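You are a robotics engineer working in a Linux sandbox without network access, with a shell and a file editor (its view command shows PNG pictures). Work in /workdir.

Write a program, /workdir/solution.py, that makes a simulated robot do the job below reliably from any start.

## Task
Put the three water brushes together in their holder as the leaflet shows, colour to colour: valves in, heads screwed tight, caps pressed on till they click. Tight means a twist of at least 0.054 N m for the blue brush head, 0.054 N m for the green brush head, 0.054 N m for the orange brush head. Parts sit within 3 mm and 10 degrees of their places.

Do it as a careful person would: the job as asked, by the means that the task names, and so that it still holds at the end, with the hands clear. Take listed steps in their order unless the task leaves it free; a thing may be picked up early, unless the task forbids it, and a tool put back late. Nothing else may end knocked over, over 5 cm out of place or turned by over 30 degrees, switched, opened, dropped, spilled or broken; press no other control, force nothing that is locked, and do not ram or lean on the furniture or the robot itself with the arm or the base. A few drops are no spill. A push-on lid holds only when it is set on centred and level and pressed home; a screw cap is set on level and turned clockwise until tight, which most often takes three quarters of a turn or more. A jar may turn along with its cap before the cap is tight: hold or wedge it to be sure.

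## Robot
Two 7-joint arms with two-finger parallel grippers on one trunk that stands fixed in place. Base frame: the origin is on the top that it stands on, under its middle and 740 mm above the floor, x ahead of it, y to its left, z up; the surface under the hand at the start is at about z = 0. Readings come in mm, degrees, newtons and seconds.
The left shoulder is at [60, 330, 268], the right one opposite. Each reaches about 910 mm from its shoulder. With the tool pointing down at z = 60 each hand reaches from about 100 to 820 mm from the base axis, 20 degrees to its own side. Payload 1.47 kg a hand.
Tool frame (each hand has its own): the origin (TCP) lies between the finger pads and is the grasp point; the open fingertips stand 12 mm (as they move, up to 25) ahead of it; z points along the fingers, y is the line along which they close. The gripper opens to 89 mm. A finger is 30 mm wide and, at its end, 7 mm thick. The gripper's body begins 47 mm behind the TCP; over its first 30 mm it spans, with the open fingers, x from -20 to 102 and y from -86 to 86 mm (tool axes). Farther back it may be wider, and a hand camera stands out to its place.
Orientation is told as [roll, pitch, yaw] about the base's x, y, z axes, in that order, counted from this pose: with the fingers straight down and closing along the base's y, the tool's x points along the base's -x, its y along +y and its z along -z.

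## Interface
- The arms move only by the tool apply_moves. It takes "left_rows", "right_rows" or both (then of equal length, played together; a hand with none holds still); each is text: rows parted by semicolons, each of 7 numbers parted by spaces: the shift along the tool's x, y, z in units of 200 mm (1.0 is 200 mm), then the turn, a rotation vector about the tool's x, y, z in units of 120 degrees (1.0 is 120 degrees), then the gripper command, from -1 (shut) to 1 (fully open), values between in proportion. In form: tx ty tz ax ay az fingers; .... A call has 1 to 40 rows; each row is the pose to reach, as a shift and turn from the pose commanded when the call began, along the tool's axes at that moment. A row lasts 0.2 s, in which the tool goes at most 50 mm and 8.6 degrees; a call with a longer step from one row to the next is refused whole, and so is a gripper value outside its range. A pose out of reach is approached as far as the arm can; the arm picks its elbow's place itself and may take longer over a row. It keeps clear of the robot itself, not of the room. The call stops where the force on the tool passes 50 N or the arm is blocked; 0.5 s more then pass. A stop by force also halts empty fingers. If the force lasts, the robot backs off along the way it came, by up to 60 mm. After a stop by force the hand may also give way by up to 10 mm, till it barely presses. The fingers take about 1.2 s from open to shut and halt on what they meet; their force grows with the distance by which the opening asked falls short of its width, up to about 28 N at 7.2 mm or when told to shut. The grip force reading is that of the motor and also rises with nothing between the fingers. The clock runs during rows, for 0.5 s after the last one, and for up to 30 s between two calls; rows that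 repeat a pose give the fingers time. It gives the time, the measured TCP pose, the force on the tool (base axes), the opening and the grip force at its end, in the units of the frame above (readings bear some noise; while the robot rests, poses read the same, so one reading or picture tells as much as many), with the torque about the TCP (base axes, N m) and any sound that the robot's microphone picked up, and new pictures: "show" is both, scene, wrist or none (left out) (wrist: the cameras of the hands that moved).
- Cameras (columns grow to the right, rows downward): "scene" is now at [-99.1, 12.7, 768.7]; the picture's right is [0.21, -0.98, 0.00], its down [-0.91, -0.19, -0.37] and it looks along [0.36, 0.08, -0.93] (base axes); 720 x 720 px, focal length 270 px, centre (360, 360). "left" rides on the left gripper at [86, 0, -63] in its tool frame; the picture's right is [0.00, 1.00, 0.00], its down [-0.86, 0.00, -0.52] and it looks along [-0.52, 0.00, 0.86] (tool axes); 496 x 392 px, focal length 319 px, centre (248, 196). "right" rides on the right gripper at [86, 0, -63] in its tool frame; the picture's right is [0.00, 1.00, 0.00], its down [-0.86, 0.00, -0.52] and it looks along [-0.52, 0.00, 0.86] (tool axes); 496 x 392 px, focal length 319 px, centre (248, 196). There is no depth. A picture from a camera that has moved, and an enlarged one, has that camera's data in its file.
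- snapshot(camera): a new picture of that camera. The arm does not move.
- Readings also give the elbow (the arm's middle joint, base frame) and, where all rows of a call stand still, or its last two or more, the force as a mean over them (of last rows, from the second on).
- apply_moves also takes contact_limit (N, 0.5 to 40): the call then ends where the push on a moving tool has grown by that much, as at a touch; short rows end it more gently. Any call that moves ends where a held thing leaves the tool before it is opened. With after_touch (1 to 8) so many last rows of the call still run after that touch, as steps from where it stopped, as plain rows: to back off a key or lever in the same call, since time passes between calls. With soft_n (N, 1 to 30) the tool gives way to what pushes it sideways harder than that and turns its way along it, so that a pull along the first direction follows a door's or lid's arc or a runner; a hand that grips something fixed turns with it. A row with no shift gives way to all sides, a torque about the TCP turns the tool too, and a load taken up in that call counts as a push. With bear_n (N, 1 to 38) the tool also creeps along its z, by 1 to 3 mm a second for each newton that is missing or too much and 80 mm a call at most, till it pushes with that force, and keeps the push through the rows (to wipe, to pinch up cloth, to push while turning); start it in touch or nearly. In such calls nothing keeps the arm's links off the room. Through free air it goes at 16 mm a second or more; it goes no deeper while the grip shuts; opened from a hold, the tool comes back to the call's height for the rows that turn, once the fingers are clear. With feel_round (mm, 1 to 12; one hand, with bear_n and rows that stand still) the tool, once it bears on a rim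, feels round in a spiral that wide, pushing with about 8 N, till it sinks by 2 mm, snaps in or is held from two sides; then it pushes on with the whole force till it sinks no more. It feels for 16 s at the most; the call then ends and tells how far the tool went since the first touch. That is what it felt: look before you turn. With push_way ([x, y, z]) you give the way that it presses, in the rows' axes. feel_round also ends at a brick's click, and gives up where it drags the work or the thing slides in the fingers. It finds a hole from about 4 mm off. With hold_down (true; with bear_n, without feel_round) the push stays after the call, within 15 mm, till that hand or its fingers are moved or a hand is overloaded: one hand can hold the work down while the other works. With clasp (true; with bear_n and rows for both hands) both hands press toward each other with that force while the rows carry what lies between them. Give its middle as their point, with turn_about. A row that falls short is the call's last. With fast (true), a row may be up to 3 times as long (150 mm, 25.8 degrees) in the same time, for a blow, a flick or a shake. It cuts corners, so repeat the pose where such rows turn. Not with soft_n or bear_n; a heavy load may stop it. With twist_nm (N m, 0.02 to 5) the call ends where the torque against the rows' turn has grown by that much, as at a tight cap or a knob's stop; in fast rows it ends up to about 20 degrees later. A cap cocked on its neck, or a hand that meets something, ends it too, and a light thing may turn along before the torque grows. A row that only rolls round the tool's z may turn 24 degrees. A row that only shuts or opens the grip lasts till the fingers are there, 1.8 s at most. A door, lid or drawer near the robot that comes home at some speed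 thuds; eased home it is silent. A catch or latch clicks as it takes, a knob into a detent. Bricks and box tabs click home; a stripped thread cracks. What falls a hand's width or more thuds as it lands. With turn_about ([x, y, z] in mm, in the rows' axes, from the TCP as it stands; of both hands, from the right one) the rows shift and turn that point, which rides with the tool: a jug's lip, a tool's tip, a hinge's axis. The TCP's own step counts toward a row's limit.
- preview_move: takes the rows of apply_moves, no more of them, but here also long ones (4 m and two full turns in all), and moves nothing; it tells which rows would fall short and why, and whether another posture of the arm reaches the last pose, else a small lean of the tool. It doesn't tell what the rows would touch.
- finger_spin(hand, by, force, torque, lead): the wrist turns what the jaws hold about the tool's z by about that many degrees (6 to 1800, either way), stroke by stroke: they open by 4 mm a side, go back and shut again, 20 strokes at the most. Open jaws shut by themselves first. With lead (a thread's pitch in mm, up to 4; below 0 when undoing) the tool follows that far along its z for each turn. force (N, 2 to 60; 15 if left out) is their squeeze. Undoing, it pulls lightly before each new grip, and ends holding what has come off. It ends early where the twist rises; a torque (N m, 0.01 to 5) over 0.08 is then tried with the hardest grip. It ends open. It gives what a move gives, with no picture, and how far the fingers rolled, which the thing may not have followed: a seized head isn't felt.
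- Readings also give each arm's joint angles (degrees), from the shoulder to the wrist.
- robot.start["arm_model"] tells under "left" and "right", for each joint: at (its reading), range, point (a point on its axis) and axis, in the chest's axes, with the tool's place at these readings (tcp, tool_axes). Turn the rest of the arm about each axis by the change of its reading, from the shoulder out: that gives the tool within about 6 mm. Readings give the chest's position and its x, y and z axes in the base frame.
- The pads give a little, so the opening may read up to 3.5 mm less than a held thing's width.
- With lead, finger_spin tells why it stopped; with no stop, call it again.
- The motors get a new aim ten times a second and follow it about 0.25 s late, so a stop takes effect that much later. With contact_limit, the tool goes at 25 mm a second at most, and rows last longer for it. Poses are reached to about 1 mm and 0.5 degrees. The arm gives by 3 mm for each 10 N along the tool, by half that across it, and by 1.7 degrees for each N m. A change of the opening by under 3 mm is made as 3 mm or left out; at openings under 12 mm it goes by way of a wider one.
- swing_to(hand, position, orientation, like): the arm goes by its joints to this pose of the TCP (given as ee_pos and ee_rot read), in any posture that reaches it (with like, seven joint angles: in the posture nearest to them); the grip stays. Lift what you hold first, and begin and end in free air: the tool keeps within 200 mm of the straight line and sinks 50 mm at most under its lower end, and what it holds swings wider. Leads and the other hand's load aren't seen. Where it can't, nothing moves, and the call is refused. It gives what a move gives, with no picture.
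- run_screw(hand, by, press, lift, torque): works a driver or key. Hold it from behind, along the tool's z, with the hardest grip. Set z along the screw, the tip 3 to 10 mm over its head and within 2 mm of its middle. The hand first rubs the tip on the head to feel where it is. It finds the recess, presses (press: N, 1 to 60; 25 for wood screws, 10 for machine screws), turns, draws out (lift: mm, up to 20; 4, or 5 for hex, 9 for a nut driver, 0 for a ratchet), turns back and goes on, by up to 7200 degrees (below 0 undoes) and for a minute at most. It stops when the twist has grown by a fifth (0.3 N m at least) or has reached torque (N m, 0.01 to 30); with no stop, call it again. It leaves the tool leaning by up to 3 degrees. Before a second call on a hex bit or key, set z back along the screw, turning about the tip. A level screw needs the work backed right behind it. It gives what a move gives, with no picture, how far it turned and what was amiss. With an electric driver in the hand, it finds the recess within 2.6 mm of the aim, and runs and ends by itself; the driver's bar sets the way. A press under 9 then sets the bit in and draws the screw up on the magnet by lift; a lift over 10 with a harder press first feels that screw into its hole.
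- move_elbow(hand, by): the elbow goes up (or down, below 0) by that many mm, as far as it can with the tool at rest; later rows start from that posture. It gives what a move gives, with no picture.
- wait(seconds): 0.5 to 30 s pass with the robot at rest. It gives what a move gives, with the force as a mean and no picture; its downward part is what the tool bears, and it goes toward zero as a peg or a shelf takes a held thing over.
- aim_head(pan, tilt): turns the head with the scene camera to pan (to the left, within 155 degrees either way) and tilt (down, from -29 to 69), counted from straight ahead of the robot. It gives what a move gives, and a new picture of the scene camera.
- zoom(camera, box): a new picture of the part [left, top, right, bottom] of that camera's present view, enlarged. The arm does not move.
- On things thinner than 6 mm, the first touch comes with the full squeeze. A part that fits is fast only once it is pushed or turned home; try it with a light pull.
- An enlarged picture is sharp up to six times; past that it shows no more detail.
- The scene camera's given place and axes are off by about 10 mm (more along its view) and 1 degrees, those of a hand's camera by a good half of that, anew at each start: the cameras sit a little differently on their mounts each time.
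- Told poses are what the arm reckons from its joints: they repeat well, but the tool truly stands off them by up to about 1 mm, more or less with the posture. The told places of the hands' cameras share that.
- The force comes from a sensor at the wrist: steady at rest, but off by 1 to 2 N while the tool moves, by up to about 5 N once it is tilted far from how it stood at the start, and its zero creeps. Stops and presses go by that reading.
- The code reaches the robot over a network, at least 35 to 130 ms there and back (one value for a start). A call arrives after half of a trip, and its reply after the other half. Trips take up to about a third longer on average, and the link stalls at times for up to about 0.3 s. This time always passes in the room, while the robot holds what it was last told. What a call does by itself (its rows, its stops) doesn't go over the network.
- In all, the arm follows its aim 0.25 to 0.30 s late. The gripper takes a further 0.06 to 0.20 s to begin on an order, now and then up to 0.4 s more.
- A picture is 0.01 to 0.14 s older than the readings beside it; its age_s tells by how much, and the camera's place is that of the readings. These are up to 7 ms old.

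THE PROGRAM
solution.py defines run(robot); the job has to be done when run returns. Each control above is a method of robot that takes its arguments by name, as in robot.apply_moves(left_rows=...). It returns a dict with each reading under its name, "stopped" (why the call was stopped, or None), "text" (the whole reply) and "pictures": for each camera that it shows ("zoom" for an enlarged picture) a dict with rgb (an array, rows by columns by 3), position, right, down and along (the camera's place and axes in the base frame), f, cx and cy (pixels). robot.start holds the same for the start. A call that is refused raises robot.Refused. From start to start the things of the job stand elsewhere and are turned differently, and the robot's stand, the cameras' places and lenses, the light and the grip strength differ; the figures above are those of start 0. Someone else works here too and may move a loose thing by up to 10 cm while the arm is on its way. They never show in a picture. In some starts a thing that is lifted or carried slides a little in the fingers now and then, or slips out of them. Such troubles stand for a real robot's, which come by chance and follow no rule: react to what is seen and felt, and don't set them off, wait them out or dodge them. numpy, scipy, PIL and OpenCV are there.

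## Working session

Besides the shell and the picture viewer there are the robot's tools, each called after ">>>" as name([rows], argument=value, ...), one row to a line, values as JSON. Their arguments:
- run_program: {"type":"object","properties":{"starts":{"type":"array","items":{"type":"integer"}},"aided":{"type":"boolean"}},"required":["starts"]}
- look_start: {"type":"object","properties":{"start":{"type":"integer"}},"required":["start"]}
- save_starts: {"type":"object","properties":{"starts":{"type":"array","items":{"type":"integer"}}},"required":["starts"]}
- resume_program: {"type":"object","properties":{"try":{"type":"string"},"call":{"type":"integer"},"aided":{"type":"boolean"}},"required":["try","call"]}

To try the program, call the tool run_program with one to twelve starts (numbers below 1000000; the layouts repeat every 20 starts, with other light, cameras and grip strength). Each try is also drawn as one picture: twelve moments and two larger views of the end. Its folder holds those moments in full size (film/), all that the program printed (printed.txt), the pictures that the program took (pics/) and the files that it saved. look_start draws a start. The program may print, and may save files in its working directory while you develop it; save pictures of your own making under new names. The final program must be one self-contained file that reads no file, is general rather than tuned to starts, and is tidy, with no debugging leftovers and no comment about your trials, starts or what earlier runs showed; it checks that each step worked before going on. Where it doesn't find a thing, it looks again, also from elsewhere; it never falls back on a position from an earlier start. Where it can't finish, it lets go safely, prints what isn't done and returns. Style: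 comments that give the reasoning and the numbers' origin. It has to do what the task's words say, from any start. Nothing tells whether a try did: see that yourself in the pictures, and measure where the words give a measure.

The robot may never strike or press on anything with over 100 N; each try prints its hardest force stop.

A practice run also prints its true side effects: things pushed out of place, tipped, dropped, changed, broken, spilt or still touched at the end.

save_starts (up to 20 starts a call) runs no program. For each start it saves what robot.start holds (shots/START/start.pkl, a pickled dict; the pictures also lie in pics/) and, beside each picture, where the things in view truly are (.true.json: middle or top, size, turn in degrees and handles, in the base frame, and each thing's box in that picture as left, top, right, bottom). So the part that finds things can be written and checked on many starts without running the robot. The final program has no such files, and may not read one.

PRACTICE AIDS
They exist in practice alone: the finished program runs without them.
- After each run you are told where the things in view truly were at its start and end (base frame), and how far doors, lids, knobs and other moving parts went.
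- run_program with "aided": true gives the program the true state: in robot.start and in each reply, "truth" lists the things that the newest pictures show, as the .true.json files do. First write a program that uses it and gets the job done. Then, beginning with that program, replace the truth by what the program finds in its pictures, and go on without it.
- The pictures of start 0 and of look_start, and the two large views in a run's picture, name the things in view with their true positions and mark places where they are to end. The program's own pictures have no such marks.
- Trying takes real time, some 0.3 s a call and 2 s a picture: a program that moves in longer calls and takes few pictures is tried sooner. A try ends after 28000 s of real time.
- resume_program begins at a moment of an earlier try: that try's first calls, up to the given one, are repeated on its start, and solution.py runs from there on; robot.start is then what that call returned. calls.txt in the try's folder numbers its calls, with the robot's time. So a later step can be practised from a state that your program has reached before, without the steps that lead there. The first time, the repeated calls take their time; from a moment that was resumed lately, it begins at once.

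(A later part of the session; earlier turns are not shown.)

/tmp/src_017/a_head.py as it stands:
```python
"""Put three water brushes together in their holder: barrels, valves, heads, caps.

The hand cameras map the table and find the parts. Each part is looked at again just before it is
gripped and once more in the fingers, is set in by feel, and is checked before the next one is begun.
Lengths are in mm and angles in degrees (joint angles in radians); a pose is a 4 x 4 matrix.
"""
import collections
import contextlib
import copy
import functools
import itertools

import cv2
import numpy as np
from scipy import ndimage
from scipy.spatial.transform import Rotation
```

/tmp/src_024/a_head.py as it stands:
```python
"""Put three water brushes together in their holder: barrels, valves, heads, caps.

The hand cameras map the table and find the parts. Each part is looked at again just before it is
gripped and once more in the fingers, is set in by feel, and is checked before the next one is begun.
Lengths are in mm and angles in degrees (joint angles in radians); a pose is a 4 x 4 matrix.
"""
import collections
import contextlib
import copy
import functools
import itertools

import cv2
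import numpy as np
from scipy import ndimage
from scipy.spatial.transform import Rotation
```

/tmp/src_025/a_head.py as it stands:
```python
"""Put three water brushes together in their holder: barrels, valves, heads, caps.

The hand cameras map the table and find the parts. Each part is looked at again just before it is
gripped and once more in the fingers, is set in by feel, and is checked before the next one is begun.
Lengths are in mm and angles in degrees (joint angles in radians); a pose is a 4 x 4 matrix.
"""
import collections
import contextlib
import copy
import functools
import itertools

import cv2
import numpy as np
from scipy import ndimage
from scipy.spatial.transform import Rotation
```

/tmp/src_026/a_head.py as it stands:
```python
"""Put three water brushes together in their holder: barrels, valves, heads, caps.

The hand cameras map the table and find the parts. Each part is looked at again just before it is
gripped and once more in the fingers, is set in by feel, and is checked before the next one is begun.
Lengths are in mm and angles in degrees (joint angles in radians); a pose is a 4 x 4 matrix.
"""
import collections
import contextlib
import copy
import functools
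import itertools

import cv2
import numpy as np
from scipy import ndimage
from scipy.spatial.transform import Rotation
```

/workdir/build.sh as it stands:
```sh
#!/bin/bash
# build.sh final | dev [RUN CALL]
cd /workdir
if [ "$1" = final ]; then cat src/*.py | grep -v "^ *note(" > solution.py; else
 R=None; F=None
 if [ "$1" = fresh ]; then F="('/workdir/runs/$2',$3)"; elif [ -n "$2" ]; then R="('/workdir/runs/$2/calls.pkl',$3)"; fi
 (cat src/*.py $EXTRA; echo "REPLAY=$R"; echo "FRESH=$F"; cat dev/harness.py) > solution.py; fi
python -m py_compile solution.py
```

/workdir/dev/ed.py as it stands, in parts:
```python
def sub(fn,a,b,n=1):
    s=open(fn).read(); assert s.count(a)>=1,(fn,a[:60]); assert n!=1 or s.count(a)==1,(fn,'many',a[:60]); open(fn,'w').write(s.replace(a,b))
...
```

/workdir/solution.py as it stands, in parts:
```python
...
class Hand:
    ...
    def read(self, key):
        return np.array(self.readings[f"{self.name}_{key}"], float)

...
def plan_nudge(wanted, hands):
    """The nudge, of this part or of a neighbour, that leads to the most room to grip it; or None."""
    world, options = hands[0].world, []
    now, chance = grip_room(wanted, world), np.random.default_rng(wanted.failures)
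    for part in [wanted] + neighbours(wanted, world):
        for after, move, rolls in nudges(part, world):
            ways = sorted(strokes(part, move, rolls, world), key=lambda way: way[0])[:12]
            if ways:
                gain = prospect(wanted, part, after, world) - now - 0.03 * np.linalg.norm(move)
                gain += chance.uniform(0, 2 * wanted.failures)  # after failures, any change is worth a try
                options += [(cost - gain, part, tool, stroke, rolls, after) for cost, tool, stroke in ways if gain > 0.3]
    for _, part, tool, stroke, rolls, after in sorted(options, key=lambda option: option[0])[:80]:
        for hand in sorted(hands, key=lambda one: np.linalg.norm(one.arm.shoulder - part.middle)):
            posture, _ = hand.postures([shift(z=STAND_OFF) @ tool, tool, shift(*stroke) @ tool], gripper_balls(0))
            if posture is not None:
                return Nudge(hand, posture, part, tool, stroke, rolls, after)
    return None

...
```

```bash
cd /workdir; python - <<'E'
exec(open('dev/ed.py').read())
sub(I,'''                options += [(cost - gain, part, tool, stroke, rolls, after) for cost, tool, stroke in ways if gain > 0.3]
''','''                if gain > 0.3:
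                    options += [(cost - gain, part, tool, stroke, rolls, after) for cost, tool, stroke in ways]
''')
import glob
for f in sorted(glob.glob('src/*.py'))[1:]:
    s=open(f).read()
    open(f,'w').write('\n\n'+s.lstrip('\n').rstrip('\n')+'\n')
s=open('src/a_head.py').read(); open('src/a_head.py','w').write(s.rstrip('\n')+'\n')
E
./build.sh final; wc -l solution.py; python -m pyflakes solution.py 2>&1 | head; python -m pycodestyle --max-line-length=120 solution.py 2>&1 | head; awk 'length>120' solution.py; grep -n -B3 '^# -----' solution.py | head -40; grep -n 'note' solution.py; cp solution.py /tmp/final_candidate_1.py; ./build.sh dev; cat dev/harness.py | head -80
```

```text
2127 solution.py
python3.13: No module named pyflakes
python3.13: No module named pycodestyle
16-from scipy.spatial.transform import Rotation
17-
18-
19:# ---------------------------------------------------------------------------------------------------
20-# Geometry
21:# ---------------------------------------------------------------------------------------------------
--
93-    return np.linalg.norm(np.maximum(excess, 0), axis=-1) + np.minimum(excess.max(-1), 0)
94-
95-
96:# ---------------------------------------------------------------------------------------------------
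97-# The robot's shape and kinematics
98:# ---------------------------------------------------------------------------------------------------
--
231-        return tool, upper, lower
232-
233-
234:# ---------------------------------------------------------------------------------------------------
235-# What is in the way
236:# ---------------------------------------------------------------------------------------------------
--
317-        return self.holder @ shift(0, (COLOURS.index(part.colour) - 1) * SOCKET_PITCH, part.shape.seat - SOCKET_DEPTH)
318-
319-
320:# ---------------------------------------------------------------------------------------------------
321-# The things of the job (sizes measured in enlarged pictures)
322:# ---------------------------------------------------------------------------------------------------
--
412-        return corner_distance(np.stack([out - self.shape.radius_at(z), np.abs(z - half) - half], -1))
413-
414-
415:# ---------------------------------------------------------------------------------------------------
416-# Pictures, and fitting a known shape to them
417:# ---------------------------------------------------------------------------------------------------
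--
662-    return places(change)[1:]
663-
664-
665:# ---------------------------------------------------------------------------------------------------
666-# Finding things on the table

# ======== dev harness (not part of the final program) ========
import pickle as _pk, sys as _sys, time as _time, os as _os, traceback as _tb
_job = run
_fit0,_fits,_Picture0,_cases,_world=fit,[],Picture,[],[]
class Picture(_Picture0):
    def __init__(s,data,hand):
        _Picture0.__init__(s,data,hand); s.call=data.get('call'); s.tool=hand.tool; _world[:]=[hand.world]
def fit(outline,start,pictures,spread,reaches,hidden=None,pivot=0.0,slack=0.7):
    r=_fit0(outline,start,pictures,spread,reaches,hidden,pivot,slack)
    _fits.append(dict(model={n:c.cell_contents for n,c in zip(outline.__code__.co_freevars,outline.__closure__)},start=start,spread=spread,reaches=reaches,pivot=pivot,slack=slack,place=r[0],support=r[1],
        pics=[dict(call=p.call,hand=p.hand.name,err=p.hand.camera_error,tint=p.hand.table_tint,screens=p.screens,told=p.told,tool=p.tool) for p in pictures if len(pictures)<5]))
    return r
def note(what,**kw):
    f=lambda v: np.round(v,2).tolist() if not isinstance(v,(str,bool,type(None))) else v
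    print('*',what,' '.join(f'{k}={f(v)}' for k,v in kw.items()))
    if not _cases: _cases.append(open('cases.pkl','wb'))
    w=_world[0] if _world else None
    _pk.dump(dict(what=what,kw=kw,call=REC.n,fits=_fits[-12:],boxes=w and w.boxes,holder=w and w.holder,parts=w and [(p.kind,p.colour,p.pose,p.seated) for p in w.parts]),_cases[0]); _cases[0].flush(); _fits.clear()
def _short(v):
    if isinstance(v,str): return v if len(v)<60 else '%d rows, last %s'%(v.count(';')+1,v.split(';')[-1])
    if isinstance(v,(list,tuple)): return [round(x,1) for x in v]
    return v
class _Rec:
    def __init__(s,robot,replay=None):
        s._r=robot; s.Refused=robot.Refused; s.n=0; s.replay=replay or []; s.truth={}; s.f=open('calls.pkl','wb')
        s.start=s.replay[0][2] if s.replay else robot.start
        s._keep('start',{},s.start)
    def _keep(s,name,kw,rep):
        r=rep
        if isinstance(rep,dict):
            for t in rep.get('truth') or []: s.truth[t['name']]=t
            r=dict(rep); r['pictures']={k:{a:(cv2.imencode('.png',b)[1] if a=='rgb' else b) for a,b in p.items()} for k,p in (rep.get('pictures') or {}).items()}
        _pk.dump((name,kw,r),s.f); s.f.flush()
    def __getattr__(s,name):
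        def f(**kw):
            s.n+=1
            try:
                if s.n<len(s.replay):
                    nm,k0,rep=s.replay[s.n]
                    if nm!=name: print('REPLAY MISMATCH',s.n,nm,name); raise SystemExit
                    if isinstance(rep,str): raise s.Refused(rep)
                else: rep=getattr(s._r,name)(**kw)
            except s.Refused as e:
                s._keep(name,kw,str(e)); print('  #%d %s REFUSED %s'%(s.n,name,e)); raise
            for p in (rep.get('pictures') or {}).values(): p['call']=s.n
            s._keep(name,kw,rep)
            h=kw.get('hand') or kw.get('camera') or ('left' if 'left_rows' in kw else 'right')
            if name in('snapshot','zoom'): print('  #%d %s %s'%(s.n,name,h))
            else:
                extra=[l for l in rep['text'].split('\n') if not l.startswith(('stopped','t:','left_','right_','chest','left joints','right joints','head pan','truth'))]
                print('  #%d t%.0f %s %s'%(s.n,rep['t'],name[:6],h[0]),rep[h+'_ee_pos'],rep[h+'_ee_rot'],'F',rep[h+'_contact_force'],'Tz',rep[h+'_torque'][2],'w',rep[h+'_grip_width'],'q',[round(x) for x in rep[h+'_joint angles']],
                      {k:_short(v) for k,v in kw.items() if k not in('hand','position','orientation','left_rows','right_rows','push_way')} or '',(rep['stopped'] or '')[:140],extra or '')
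            return rep
        return f
def load_calls(path,upto=None):
    out=[]
    with open(path,'rb') as f:
        while upto is None or len(out)<=upto:
            try: c=_pk.load(f)
            except Exception: break
            if isinstance(c[2],dict):
                for p in c[2]['pictures'].values(): p['rgb']=cv2.imdecode(p['rgb'],1)
            out.append(c)
    return out
def run(robot):
    out=_sys.stdout; _sys.stdout=open('log.txt','w',buffering=1); t0=_time.process_time()
    global REC
    REC=_Rec(robot,load_calls(*REPLAY) if REPLAY else None)
    if FRESH: _fresh(robot)
    try: _job(REC)
    except Exception: _tb.print_exc(file=_sys.stdout)
    import resource; print('cpu',round(_time.process_time()-t0),'MB',resource.getrusage(0).ru_maxrss//1024); _sys.stdout.flush()
    out.write(''.join([l for l in open('log.txt') if not l.startswith(('  ','*','Done'))][-4:])[-400:]); _sys.stdout=out
def _state(hands,what,**kw):
    w=hands[0].world
    _pk.dump(dict(what=what,call=REC.n,kw=kw,world={k:v for k,v in w.__dict__.items() if k not in('parts','bare')},parts=[(p.kind,p.colour,p.pose,p.seated,p.failures) for p in w.parts],
        readings={k:v for k,v in hands[0].readings.items() if k not in('pictures','truth','text')},hands=[(h.name,h.held and w.parts.index(h.held),h.in_hand) for h in hands]),open('states.pkl','ab'))
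_route0,_drag0,_aside0,_grasp0=Hand.route,plan_nudge,plan_putting_aside,plan_grasp
def _route(s,goal):
```

>>> run_program(starts=[41,42,55,57,59,70,56,60], aided=true)

```text
start 41: the program ran to its end; ended at 1636 s after 924 calls; force stops 0; side effects: none; picture: runs/028_start41/film.png
truly, at the start (base frame, mm): blue brush barrel middle [326.0, 306.0, 8.0], turned -83.0 degrees; flow valve middle [354.0, 45.0, 9.0], turned 37.0 degrees; green brush barrel middle [299.0, 379.0, 8.0], turned -86.0 degrees; flow valve middle [387.0, 74.0, 9.0], turned 41.0 degrees; orange brush barrel middle [412.0, 210.0, 8.0], turned -58.0 degrees; flow valve middle [448.0, 27.0, 9.0], turned 66.0 degrees; blue brush head middle [189.0, -120.0, 12.0], turned 71.0 degrees; blue brush cap middle [176.0, -150.0, 10.0], turned -78.0 degrees; green brush head middle [157.0, -9.0, 8.0], turned -39.0 degrees; green brush cap middle [342.0, -23.0, 18.0], turned -21.0 degrees; orange brush head middle [423.0, -121.0, 8.0], turned 25.0 degrees; orange brush cap middle [238.0, 210.0, 10.0], turned -177.0 degrees; peg board middle [284.0, -120.0, 11.0], turned -89.0 degrees; water brush leaflet middle [590.0, 156.0, 133.0], turned -91.0 degrees
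truly, at the end (base frame, mm): blue brush barrel middle [315.0, 148.0, 56.0], turned 180.0 degrees; flow valve middle [315.0, 147.0, 104.0], turned 16.0 degrees; green brush barrel middle [315.0, 90.0, 56.0], turned 179.0 degrees; flow valve middle [315.0, 32.0, 104.0], turned 71.0 degrees; orange brush barrel middle [315.0, 32.0, 56.0], turned -180.0 degrees; flow valve middle [315.0, 90.0, 104.0], turned -77.0 degrees; blue brush head middle [315.0, 148.0, 120.0], turned 31.0 degrees; blue brush cap middle [315.0, 148.0, 133.0], turned -45.0 degrees; green brush head middle [315.0, 90.0, 120.0], turned -14.0 degrees; green brush cap middle [315.0, 90.0, 133.0], turned -32.0 degrees; orange brush head middle [315.0, 32.0, 120.0], turned 177.0 degrees; orange brush cap middle [315.0, 32.0, 133.0], turned -129.0 degrees
All three brushes are put together.
cpu 320 MB 374

start 42: the program ran to its end; ended at 1589 s after 909 calls; force stops 0; side effects: none; picture: runs/028_start42/film.png
truly, at the start (base frame, mm): blue brush barrel middle [459.0, 296.0, 8.0], turned -101.0 degrees; flow valve middle [311.0, 284.0, 9.0], turned -79.0 degrees; green brush barrel middle [335.0, 478.0, 8.0], turned -122.0 degrees; flow valve middle [451.0, 10.0, 9.0], turned -153.0 degrees; orange brush barrel middle [350.0, 373.0, 8.0], turned -65.0 degrees; flow valve middle [297.0, 157.0, 9.0], turned -159.0 degrees; blue brush head middle [228.0, 140.0, 8.0], turned 131.0 degrees; blue brush cap middle [225.0, 74.0, 10.0], turned 54.0 degrees; green brush head middle [486.0, 111.0, 8.0], turned -158.0 degrees; green brush cap middle [280.0, 204.0, 10.0], turned -167.0 degrees; orange brush head middle [203.0, 0.0, 8.0], turned -157.0 degrees; orange brush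 cap middle [435.0, 91.0, 10.0], turned 160.0 degrees; water brush leaflet middle [636.0, 75.0, 133.0], turned -92.0 degrees; peg board middle [345.0, -25.0, 11.0], turned -90.0 degrees
truly, at the end (base frame, mm): blue brush barrel middle [365.0, 248.0, 56.0], turned -180.0 degrees; flow valve middle [365.0, 133.0, 104.0], turned 48.0 degrees; green brush barrel middle [365.0, 190.0, 56.0], turned -180.0 degrees; flow valve middle [365.0, 248.0, 104.0], turned -73.0 degrees; orange brush barrel middle [365.0, 132.0, 56.0], turned 0.0 degrees; flow valve middle [365.0, 191.0, 104.0], turned -35.0 degrees; blue brush head middle [365.0, 248.0, 120.0], turned -50.0 degrees; blue brush cap middle [365.0, 248.0, 133.0], turned -90.0 degrees; green brush head middle [365.0, 190.0, 120.0], turned -53.0 degrees; green brush cap middle [365.0, 190.0, 133.0], turned 111.0 degrees; orange brush head middle [365.0, 132.0, 120.0], turned -150.0 degrees; orange brush cap middle [365.0, 132.0, 133.0], turned -128.0 degrees
All three brushes are put together.
cpu 237 MB 376

start 55: the program ran to its end; ended at 1648 s after 980 calls; force stops 0; side effects: none; picture: runs/028_start55/film.png
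truly, at the start (base frame, mm): blue brush barrel middle [239.0, 255.0, 8.0], turned -93.0 degrees; flow valve middle [433.0, -165.0, 9.0], turned -73.0 degrees; green brush barrel middle [273.0, 416.0, 8.0], turned -64.0 degrees; flow valve middle [360.0, -65.0, 9.0], turned 60.0 degrees; orange brush barrel middle [273.0, 329.0, 8.0], turned -116.0 degrees; flow valve middle [436.0, 85.0, 9.0], turned -12.0 degrees; blue brush head middle [413.0, 183.0, 8.0], turned -168.0 degrees; blue brush cap middle [455.0, 163.0, 10.0], turned -173.0 degrees; green brush head middle [197.0, -47.0, 22.0], turned 143.0 degrees; green brush cap middle [322.0, 132.0, 10.0], turned -15.0 degrees; orange brush head middle [222.0, 186.0, 8.0], turned -140.0 degrees; orange brush cap middle [113.0, -104.0, 10.0], turned -148.0 degrees; water brush leaflet middle [609.0, 185.0, 133.0], turned -90.0 degrees; peg board middle [229.0, -47.0, 11.0], turned -114.0 degrees
truly, at the end (base frame, mm): blue brush barrel middle [365.0, 198.0, 56.0], turned -180.0 degrees; green brush barrel middle [365.0, 140.0, 56.0], turned 180.0 degrees; flow valve middle [365.0, 140.0, 104.0], turned 138.0 degrees; orange brush barrel middle [365.0, 82.0, 56.0], turned -90.0 degrees; flow valve middle [365.0, 81.0, 104.0], turned 33.0 degrees; blue brush head middle [365.0, 198.0, 120.0], turned -32.0 degrees; blue brush cap middle [365.0, 198.0, 133.0], turned 112.0 degrees; green brush head middle [365.0, 140.0, 120.0], turned 89.0 degrees; green brush cap middle [365.0, 140.0, 133.0], turned -176.0 degrees; orange brush head middle [365.0, 82.0, 120.0], turned -134.0 degrees; orange brush cap middle [365.0, 82.0, 133.0], turned -148.0 degrees
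All three brushes are put together.
cpu 271 MB 374

start 57: the program ran to its end; ended at 1881 s after 1020 calls; force stops 0; side effects: none; picture: runs/028_start57/film.png
truly, at the start (base frame, mm): blue brush barrel middle [351.0, 346.0, 8.0], turned -81.0 degrees; flow valve middle [326.0, 238.0, 9.0], turned 10.0 degrees; green brush barrel middle [404.0, 443.0, 8.0], turned -73.0 degrees; flow valve middle [229.0, 78.0, 9.0], turned 43.0 degrees; orange brush barrel middle [322.0, 283.0, 8.0], turned -76.0 degrees; flow valve middle [177.0, 61.0, 9.0], turned 90.0 degrees; blue brush head middle [278.0, 62.0, 8.0], turned 6.0 degrees; blue brush cap middle [262.0, 200.0, 10.0], turned -53.0 degrees; green brush head middle [432.0, 251.0, 8.0], turned 36.0 degrees; green brush cap middle [437.0, 171.0, 10.0], turned 120.0 degrees; orange brush head middle [236.0, -177.0, 8.0], turned -153.0 degrees; orange brush cap middle [308.0, 164.0, 10.0], turned 107.0 degrees; water brush leaflet middle [582.0, 82.0, 133.0], turned -88.0 degrees; peg board middle [315.0, -85.0, 11.0], turned -86.0 degrees
truly, at the end (base frame, mm): blue brush barrel middle [365.0, 198.0, 56.0], turned 180.0 degrees; flow valve middle [365.0, 82.0, 104.0], turned -35.0 degrees; green brush barrel middle [365.0, 140.0, 56.0], turned -180.0 degrees; flow valve middle [366.0, 140.0, 104.0], turned 107.0 degrees; orange brush barrel middle [365.0, 82.0, 56.0], turned 0.0 degrees; flow valve middle [365.0, 198.0, 104.0], turned -22.0 degrees; blue brush head middle [365.0, 198.0, 120.0], turned -32.0 degrees; blue brush cap middle [365.0, 198.0, 133.0], turned 112.0 degrees; green brush head middle [365.0, 140.0, 120.0], turned 84.0 degrees; green brush cap middle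 [365.0, 140.0, 133.0], turned 111.0 degrees; orange brush head middle [365.0, 82.0, 120.0], turned 149.0 degrees; orange brush cap middle [365.0, 82.0, 133.0], turned -163.0 degrees
All three brushes are put together.
cpu 425 MB 374

start 59: the program ran to its end; ended at 1598 s after 916 calls; force stops 0; side effects: none; picture: runs/028_start59/film.png
truly, at the start (base frame, mm): blue brush barrel middle [435.0, 327.0, 8.0], turned -124.0 degrees; flow valve middle [316.0, 229.0, 9.0], turned 95.0 degrees; green brush barrel middle [352.0, 439.0, 8.0], turned -76.0 degrees; flow valve middle [217.0, 193.0, 9.0], turned 159.0 degrees; orange brush barrel middle [410.0, 289.0, 8.0], turned -119.0 degrees; flow valve middle [260.0, 91.0, 9.0], turned 177.0 degrees; blue brush head middle [471.0, -13.0, 8.0], turned 64.0 degrees; blue brush cap middle [486.0, 78.0, 10.0], turned -150.0 degrees; green brush head middle [210.0, -43.0, 8.0], turned -71.0 degrees; green brush cap middle [246.0, -177.0, 10.0], turned 21.0 degrees; orange brush head middle [328.0, -213.0, 8.0], turned 74.0 degrees; orange brush cap middle [483.0, 273.0, 10.0], turned -86.0 degrees; peg board middle [335.0, -79.0, 11.0], turned -89.0 degrees; water brush leaflet middle [632.0, 123.0, 133.0], turned -93.0 degrees; palette disc middle [385.0, -378.0, 18.0], turned -90.0 degrees
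truly, at the end (base frame, mm): blue brush barrel middle [365.0, 198.0, 56.0], turned 180.0 degrees; flow valve middle [366.0, 83.0, 104.0], turned 35.0 degrees; green brush barrel middle [365.0, 140.0, 56.0], turned 180.0 degrees; flow valve middle [365.0, 198.0, 104.0], turned -157.0 degrees; orange brush barrel middle [365.0, 82.0, 56.0], turned -90.0 degrees; flow valve middle [365.0, 141.0, 104.0], turned -87.0 degrees; blue brush head middle [365.0, 198.0, 120.0], turned -14.0 degrees; blue brush cap middle [365.0, 198.0, 133.0], turned 112.0 degrees; green brush head middle [365.0, 141.0, 120.0], turned 102.0 degrees; green brush cap middle [365.0, 141.0, 133.0], turned -28.0 degrees; orange brush head middle [365.0, 82.0, 120.0], turned -149.0 degrees; orange brush cap middle [365.0, 82.0, 133.0], turned 138.0 degrees
All three brushes are put together.
cpu 321 MB 374

start 70: the program ran to its end; ended at 1861 s after 1073 calls; force stops 0; side effects: none; picture: runs/028_start70/film.png
truly, at the start (base frame, mm): blue brush barrel middle [343.0, 350.0, 8.0], turned -106.0 degrees; flow valve middle [230.0, 252.0, 9.0], turned 160.0 degrees; green brush barrel middle [393.0, 414.0, 8.0], turned -65.0 degrees; flow valve middle [360.0, -208.0, 9.0], turned 119.0 degrees; orange brush barrel middle [271.0, 184.0, 8.0], turned -65.0 degrees; flow valve middle [429.0, 154.0, 9.0], turned -163.0 degrees; blue brush head middle [309.0, 106.0, 8.0], turned -105.0 degrees; blue brush cap middle [267.0, 49.0, 10.0], turned -114.0 degrees; green brush head middle [245.0, -25.0, 8.0], turned 160.0 degrees; green brush cap middle [231.0, -98.0, 10.0], turned -48.0 degrees; orange brush head middle [369.0, 18.0, 8.0], turned -125.0 degrees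; orange brush cap middle [437.0, 60.0, 10.0], turned 145.0 degrees; water brush leaflet middle [608.0, 180.0, 133.0], turned -81.0 degrees; peg board middle [345.0, -75.0, 11.0], turned -90.0 degrees; palette disc middle [385.0, -378.0, 18.0], turned -90.0 degrees
truly, at the end (base frame, mm): blue brush barrel middle [365.0, 198.0, 56.0], turned 179.0 degrees; flow valve middle [365.0, 140.0, 104.0], turned -149.0 degrees; green brush barrel middle [365.0, 140.0, 56.0], turned 179.0 degrees; orange brush barrel middle [365.0, 82.0, 56.0], turned -90.0 degrees; flow valve middle [365.0, 198.0, 104.0], turned -146.0 degrees; blue brush head middle [365.0, 198.0, 120.0], turned -31.0 degrees; blue brush cap middle [365.0, 198.0, 133.0], turned -28.0 degrees; green brush head middle [365.0, 140.0, 120.0], turned -22.0 degrees; green brush cap middle [365.0, 140.0, 133.0], turned -8.0 degrees; orange brush head middle [365.0, 82.0, 120.0], turned -51.0 degrees; orange brush cap middle [365.0, 82.0, 133.0], turned -170.0 degrees
All three brushes are put together.
cpu 286 MB 374

start 56: the program ran to its end; ended at 1791 s after 1001 calls; force stops 0; side effects: none; picture: runs/028_start56/film.png
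truly, at the start (base frame, mm): blue brush barrel middle [262.0, 394.0, 8.0], turned -98.0 degrees; flow valve middle [339.0, 274.0, 9.0], turned 82.0 degrees; flow valve middle [359.0, 87.0, 9.0], turned 0.0 degrees; orange brush barrel middle [243.0, 348.0, 8.0], turned -86.0 degrees; blue brush head middle [207.0, 147.0, 8.0], turned -175.0 degrees; blue brush cap middle [234.0, 297.0, 10.0], turned 158.0 degrees; green brush head middle [206.0, 202.0, 8.0], turned 138.0 degrees; green brush cap middle [205.0, -62.0, 24.0], turned 100.0 degrees; orange brush head middle [143.0, -139.0, 8.0], turned -136.0 degrees; orange brush cap middle [293.0, 303.0, 10.0], turned -159.0 degrees; water brush leaflet middle [506.0, 209.0, 133.0], turned -86.0 degrees; peg board middle [181.0, -34.0, 11.0], turned -91.0 degrees
truly, at the end (base frame, mm): blue brush barrel middle [265.0, 248.0, 56.0], turned -180.0 degrees; flow valve middle [265.0, 248.0, 104.0], turned -57.0 degrees; green brush barrel middle [265.0, 190.0, 56.0], turned -180.0 degrees; flow valve middle [265.0, 133.0, 104.0], turned 63.0 degrees; orange brush barrel middle [265.0, 132.0, 56.0], turned 0.0 degrees; flow valve middle [265.0, 190.0, 104.0], turned -100.0 degrees; blue brush head middle [265.0, 248.0, 120.0], turned -31.0 degrees; blue brush cap middle [265.0, 248.0, 133.0], turned -49.0 degrees; green brush head middle [265.0, 190.0, 120.0], turned 110.0 degrees; green brush cap middle [265.0, 190.0, 133.0], turned -33.0 degrees; orange brush head middle [265.0, 132.0, 120.0], turned 174.0 degrees; orange brush cap middle [265.0, 132.0, 133.0], turned -149.0 degrees
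Setback: there is no clear way for the arm
All three brushes are put together.
cpu 361 MB 374

start 60: the program ran to its end; ended at 1959 s after 1063 calls; force stops 0; side effects: none; picture: runs/028_start60/film.png
truly, at the start (base frame, mm): blue brush barrel middle [120.0, 201.0, 8.0], turned -74.0 degrees; green brush barrel middle [263.0, 361.0, 8.0], turned -78.0 degrees; flow valve middle [326.0, 46.0, 9.0], turned -53.0 degrees; orange brush barrel middle [311.0, 247.0, 8.0], turned -76.0 degrees; flow valve middle [61.0, -76.0, 9.0], turned -156.0 degrees; blue brush head middle [143.0, -76.0, 8.0], turned -44.0 degrees; blue brush cap middle [212.0, 137.0, 10.0], turned 36.0 degrees; green brush head middle [187.0, -188.0, 22.0], turned -111.0 degrees; green brush cap middle [167.0, 4.0, 10.0], turned -167.0 degrees; orange brush head middle [382.0, -213.0, 8.0], turned -158.0 degrees; orange brush cap middle [161.0, 123.0, 10.0], turned -146.0 degrees; water brush leaflet middle [498.0, 149.0, 133.0], turned -83.0 degrees; peg board middle [245.0, -122.0, 11.0], turned -91.0 degrees
truly, at the end (base frame, mm): blue brush barrel middle [265.0, 148.0, 56.0], turned -91.0 degrees; flow valve middle [265.0, 89.0, 104.0], turned 102.0 degrees; green brush barrel middle [265.0, 90.0, 56.0], turned -180.0 degrees; flow valve middle [265.0, 33.0, 104.0], turned -13.0 degrees; orange brush barrel middle [265.0, 32.0, 56.0], turned 179.0 degrees; flow valve middle [265.0, 149.0, 104.0], turned -172.0 degrees; blue brush head middle [265.0, 148.0, 120.0], turned -31.0 degrees; blue brush cap middle [265.0, 148.0, 133.0], turned -29.0 degrees; green brush head middle [265.0, 90.0, 120.0], turned 10.0 degrees; green brush cap middle [265.0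, 90.0, 133.0], turned -122.0 degrees; orange brush head middle [265.0, 32.0, 120.0], turned -130.0 degrees; orange brush cap middle [265.0, 32.0, 133.0], turned -149.0 degrees
All three brushes are put together.
cpu 418 MB 375
```

```bash
cd /workdir; dev/s.sh 'runs/028_*' 2>&1 | head -60; cat dev/s.sh; ls runs/028_start41
```

```text
== 028_*
Traceback (most recent call last):
  File "<stdin>", line 3, in <module>
FileNotFoundError: [Errno 2] No such file or directory: '/workdir/runs/runs/028_*/log.txt'
#!/bin/bash
# s.sh RUNGLOB : compact summary of setbacks and such
for d in /workdir/runs/$1; do echo "== $(basename $d)"; python3 - $d <<'PY'
import sys,re
out=[];n=0
for l in open(sys.argv[1]+'/log.txt'):
    m=re.match(r'  #(\d+)',l)
    if m:
        n=m.group(1)
        if 'REFUSED' in l or 'hardest press' in l or 'leant' in l or 'thud' in l or 'crack' in l: 
            k=re.search(r"REFUSED.{0,30}|hardest press[^']*|thud|crack|\w+ leant",l).group(0)[:70]; out.append((n,k))
        continue
    l=l.strip().replace(' of the','').replace(' brush','').replace('Setback: ','!')
    if l.startswith('Done'): out.append((n,'+'+''.join(w[0] for w in l.split()[1:])))
    elif l.startswith('* NOWAY'): out.append((n,'NOWAY '+l.split()[2][0]+re.search(r"\] (\[-?\d.*?\]) ",l).group(1).replace('.0','')+l.split("'")[-6]))
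    elif re.match(r'\* (nudge|aside)',l): out.append((n,' '.join(l.split()[1:4]).split(' at=')[0]))
    elif not l.startswith('*'): out.append((n,l[:90]))
seen={};res=[]
for n,k in out:
    seen[k]=seen.get(k,0)+1
    if seen[k]<=2 or k[0]=='+': res.append(k if k[0]=='+' else f'[{n} {k}]')
print(' '.join(res)); r={k[:40]:v for k,v in seen.items() if v>2 and k[0]!='+'}
if r: print('   repeated:',r)
PY
done
calls.pkl
calls.txt
cases.pkl
film
film.png
log.txt
pics
printed.txt
solution.py
states.pkl
```

View /workdir/runs/028_start55/film.png

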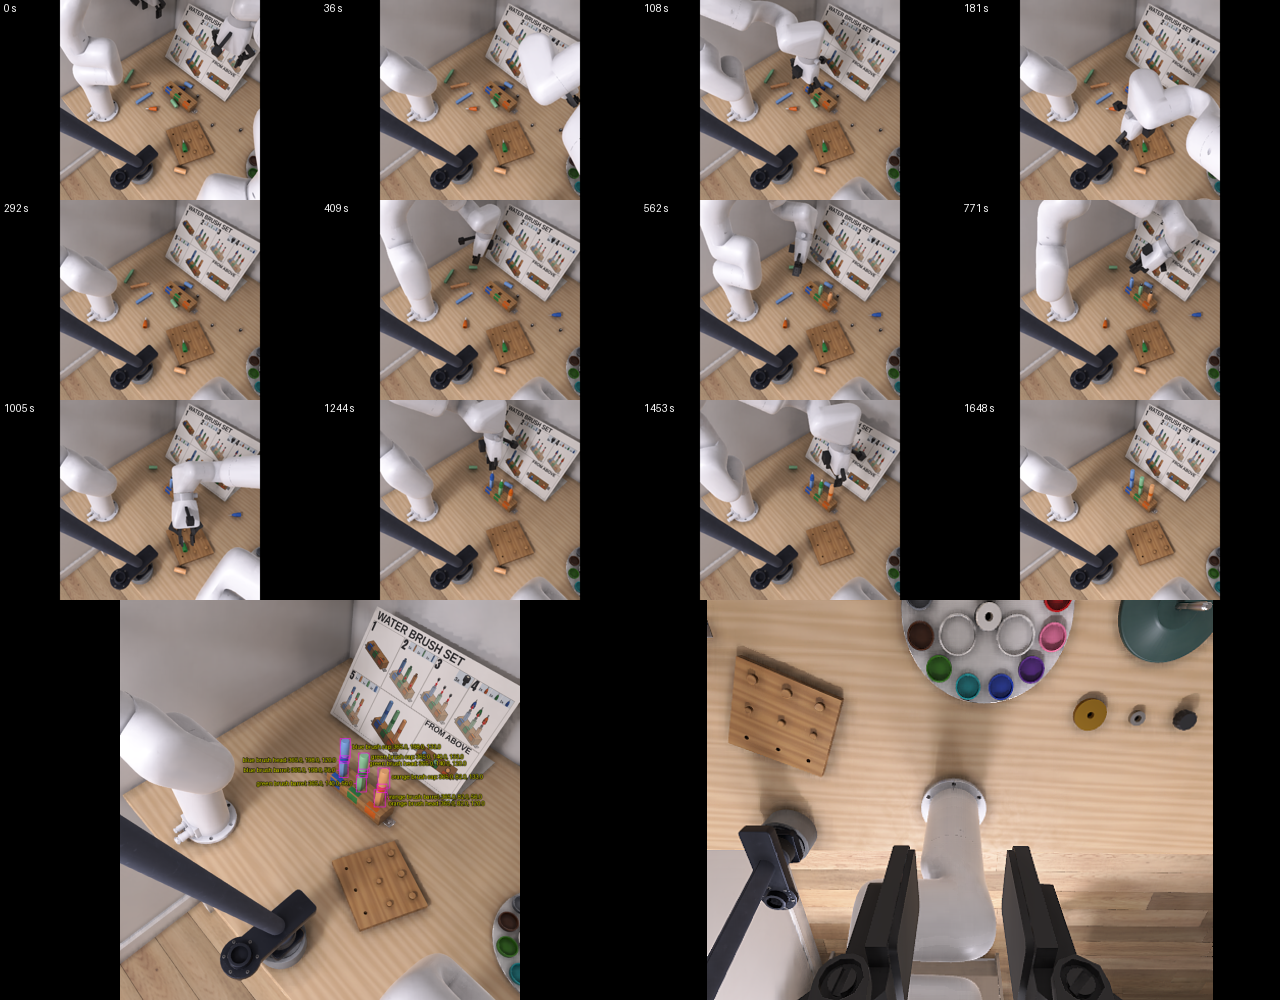

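```bash
cd /workdir; dev/s.sh '028_*' 2>&1 | head -60; python dev/cases.py 028_start55 'inspect.*barrel|seated.*barrel|seated.*cap' 2>&1 | tail -12; ls runs/028_start55/pics | head -20; ls runs/028_start55/pics | wc -l
```

```text
== 028_start41
[103 aside orange barrel] +ob +gb +bb +vo +vg +vb +oh +gh +bh +oc +gc +bc [924 All threees are put together.] [924 cpu 320 MB 374]
== 028_start42
[116 aside blue barrel] +ob +gb +bb +vo +vg +vb +oh +gh +bh +oc +gc +bc [909 All threees are put together.] [909 cpu 237 MB 376]
== 028_start55
[113 aside orange head] [145 aside blue head] [159 nudge green cap] [193 aside green cap] +ob +gb +bb +vo +vg +vb +oh +gh +bh +oc +gc +bc [980 All threees are put together.] [980 cpu 271 MB 374]
== 028_start56
[117 aside green head] [143 aside blue head] [200 NOWAY r[17, 113]mount] +ob +gb +bb +vo +vg +vb +oh +gh [681 aside blue head] +bh [802 NOWAY r[113, 35]pick] [802 !there is no clear way for the arm] +oc +gc +bc [1001 All threees are put together.] [1001 cpu 361 MB 374]
== 028_start57
[105 aside green head] [135 aside orange cap] [167 aside green cap] +ob +gb +bb [350 NOWAY l[106, 19]set_in] [350 NOWAY l[106, 37]set_in] [350 NOWAY l[106, 32]set_in] [350 NOWAY l[106, 25]set_in] +vo +vg [433 REFUSED it found no way there; nothin] [435 REFUSED it found no way there; nothin] +vb +oh [582 aside green head] +gh +bh +oc +gc +bc [1020 All threees are put together.] [1020 cpu 425 MB 374]
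   repeated: {'REFUSED it found no way there; nothin': 3}
== 028_start59
[108 aside blue head] +ob +gb +bb [290 NOWAY l[107, 15]set_in] [290 NOWAY l[107, 20]set_in] [290 NOWAY l[107, 31]set_in] [298 REFUSED it found no way there; nothin] [300 REFUSED it found no way there; nothin] [313 NOWAY l[36, 107]mount] +vo +vg +vb +oh +gh +bh +oc +gc +bc [916 All threees are put together.] [916 cpu 321 MB 374]
== 028_start60
[114 aside orange barrel] [150 aside green barrel] [183 aside blue head] [212 aside blue cap] +ob +gb +bb [409 REFUSED it found no way there; nothin] +vo +vg +vb +oh +gh +bh +oc +gc +bc [1063 All threees are put together.] [1063 cpu 418 MB 375]
== 028_start70
[96 nudge orange head] [118 nudge orange head] [197 aside blue cap] [257 aside orange head] [292 aside blue head] +ob +gb +bb +vo +vg +vb +oh +gh +bh +oc +gc +bc [1073 All threees are put together.] [1073 cpu 286 MB 374]
   repeated: {'nudge orange head': 5}
20
000_left.json
000_left.png
000_right.json
000_right.png
000_scene.json
000_scene.png
007_left.json
007_left.png
012_left.json
012_left.png
017_left.json
017_left.png
021_left.json
021_left.png
027_right.json
027_right.png
031_right.json
031_right.png
035_right.json
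035_right.png
342
```

View /workdir/pics/m.png

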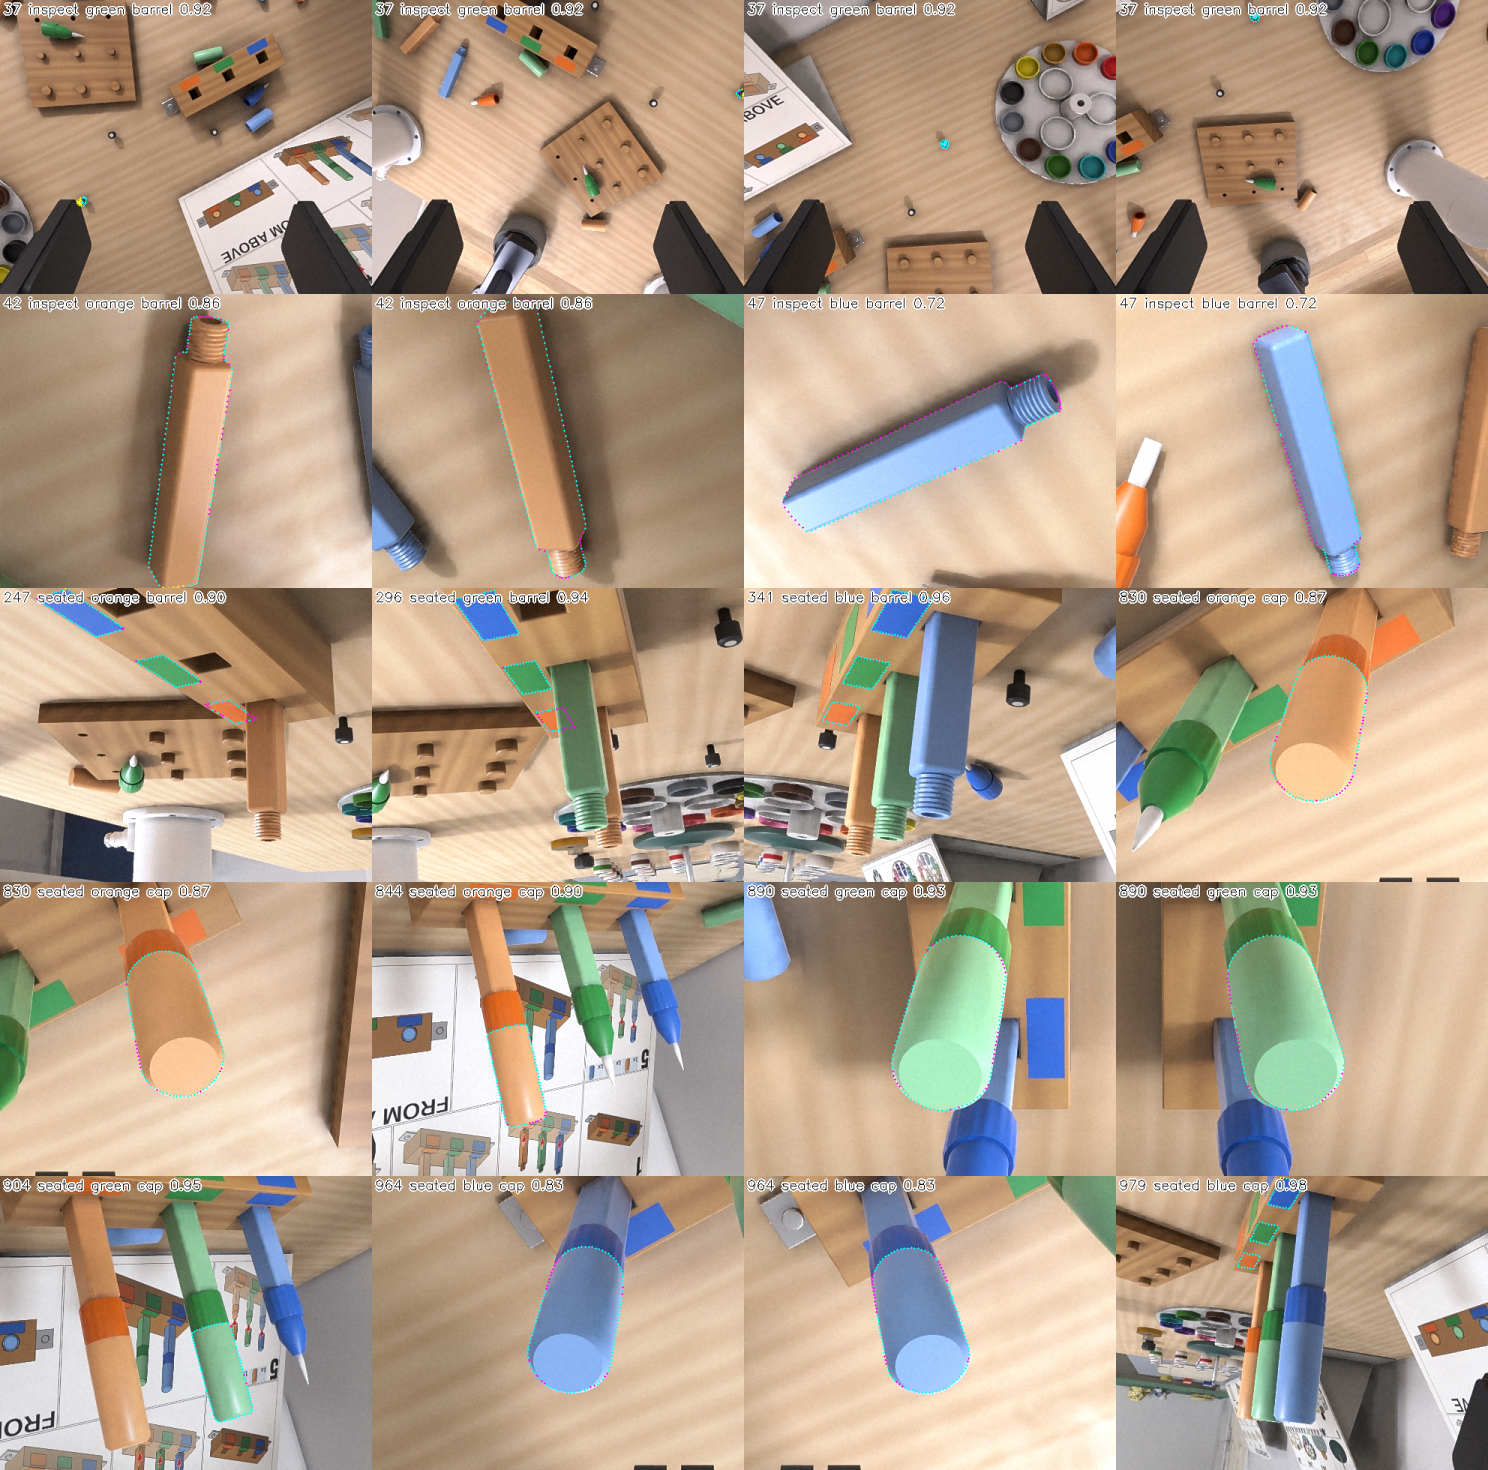

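```bash
cd /workdir; ./build.sh final; cmp solution.py /tmp/final_candidate_1.py && echo same; cp solution.py dev/final_1.py; rm -rf /tmp/src_028; cp -r src /tmp/src_028; grep -nE 'truth|open\(|pickle|note\(' solution.py; df -h /workdir | tail -1; du -sh runs
```

```text
same
/dev/vda        252G  7.7G   74G  10% /
5.7G	runs
```

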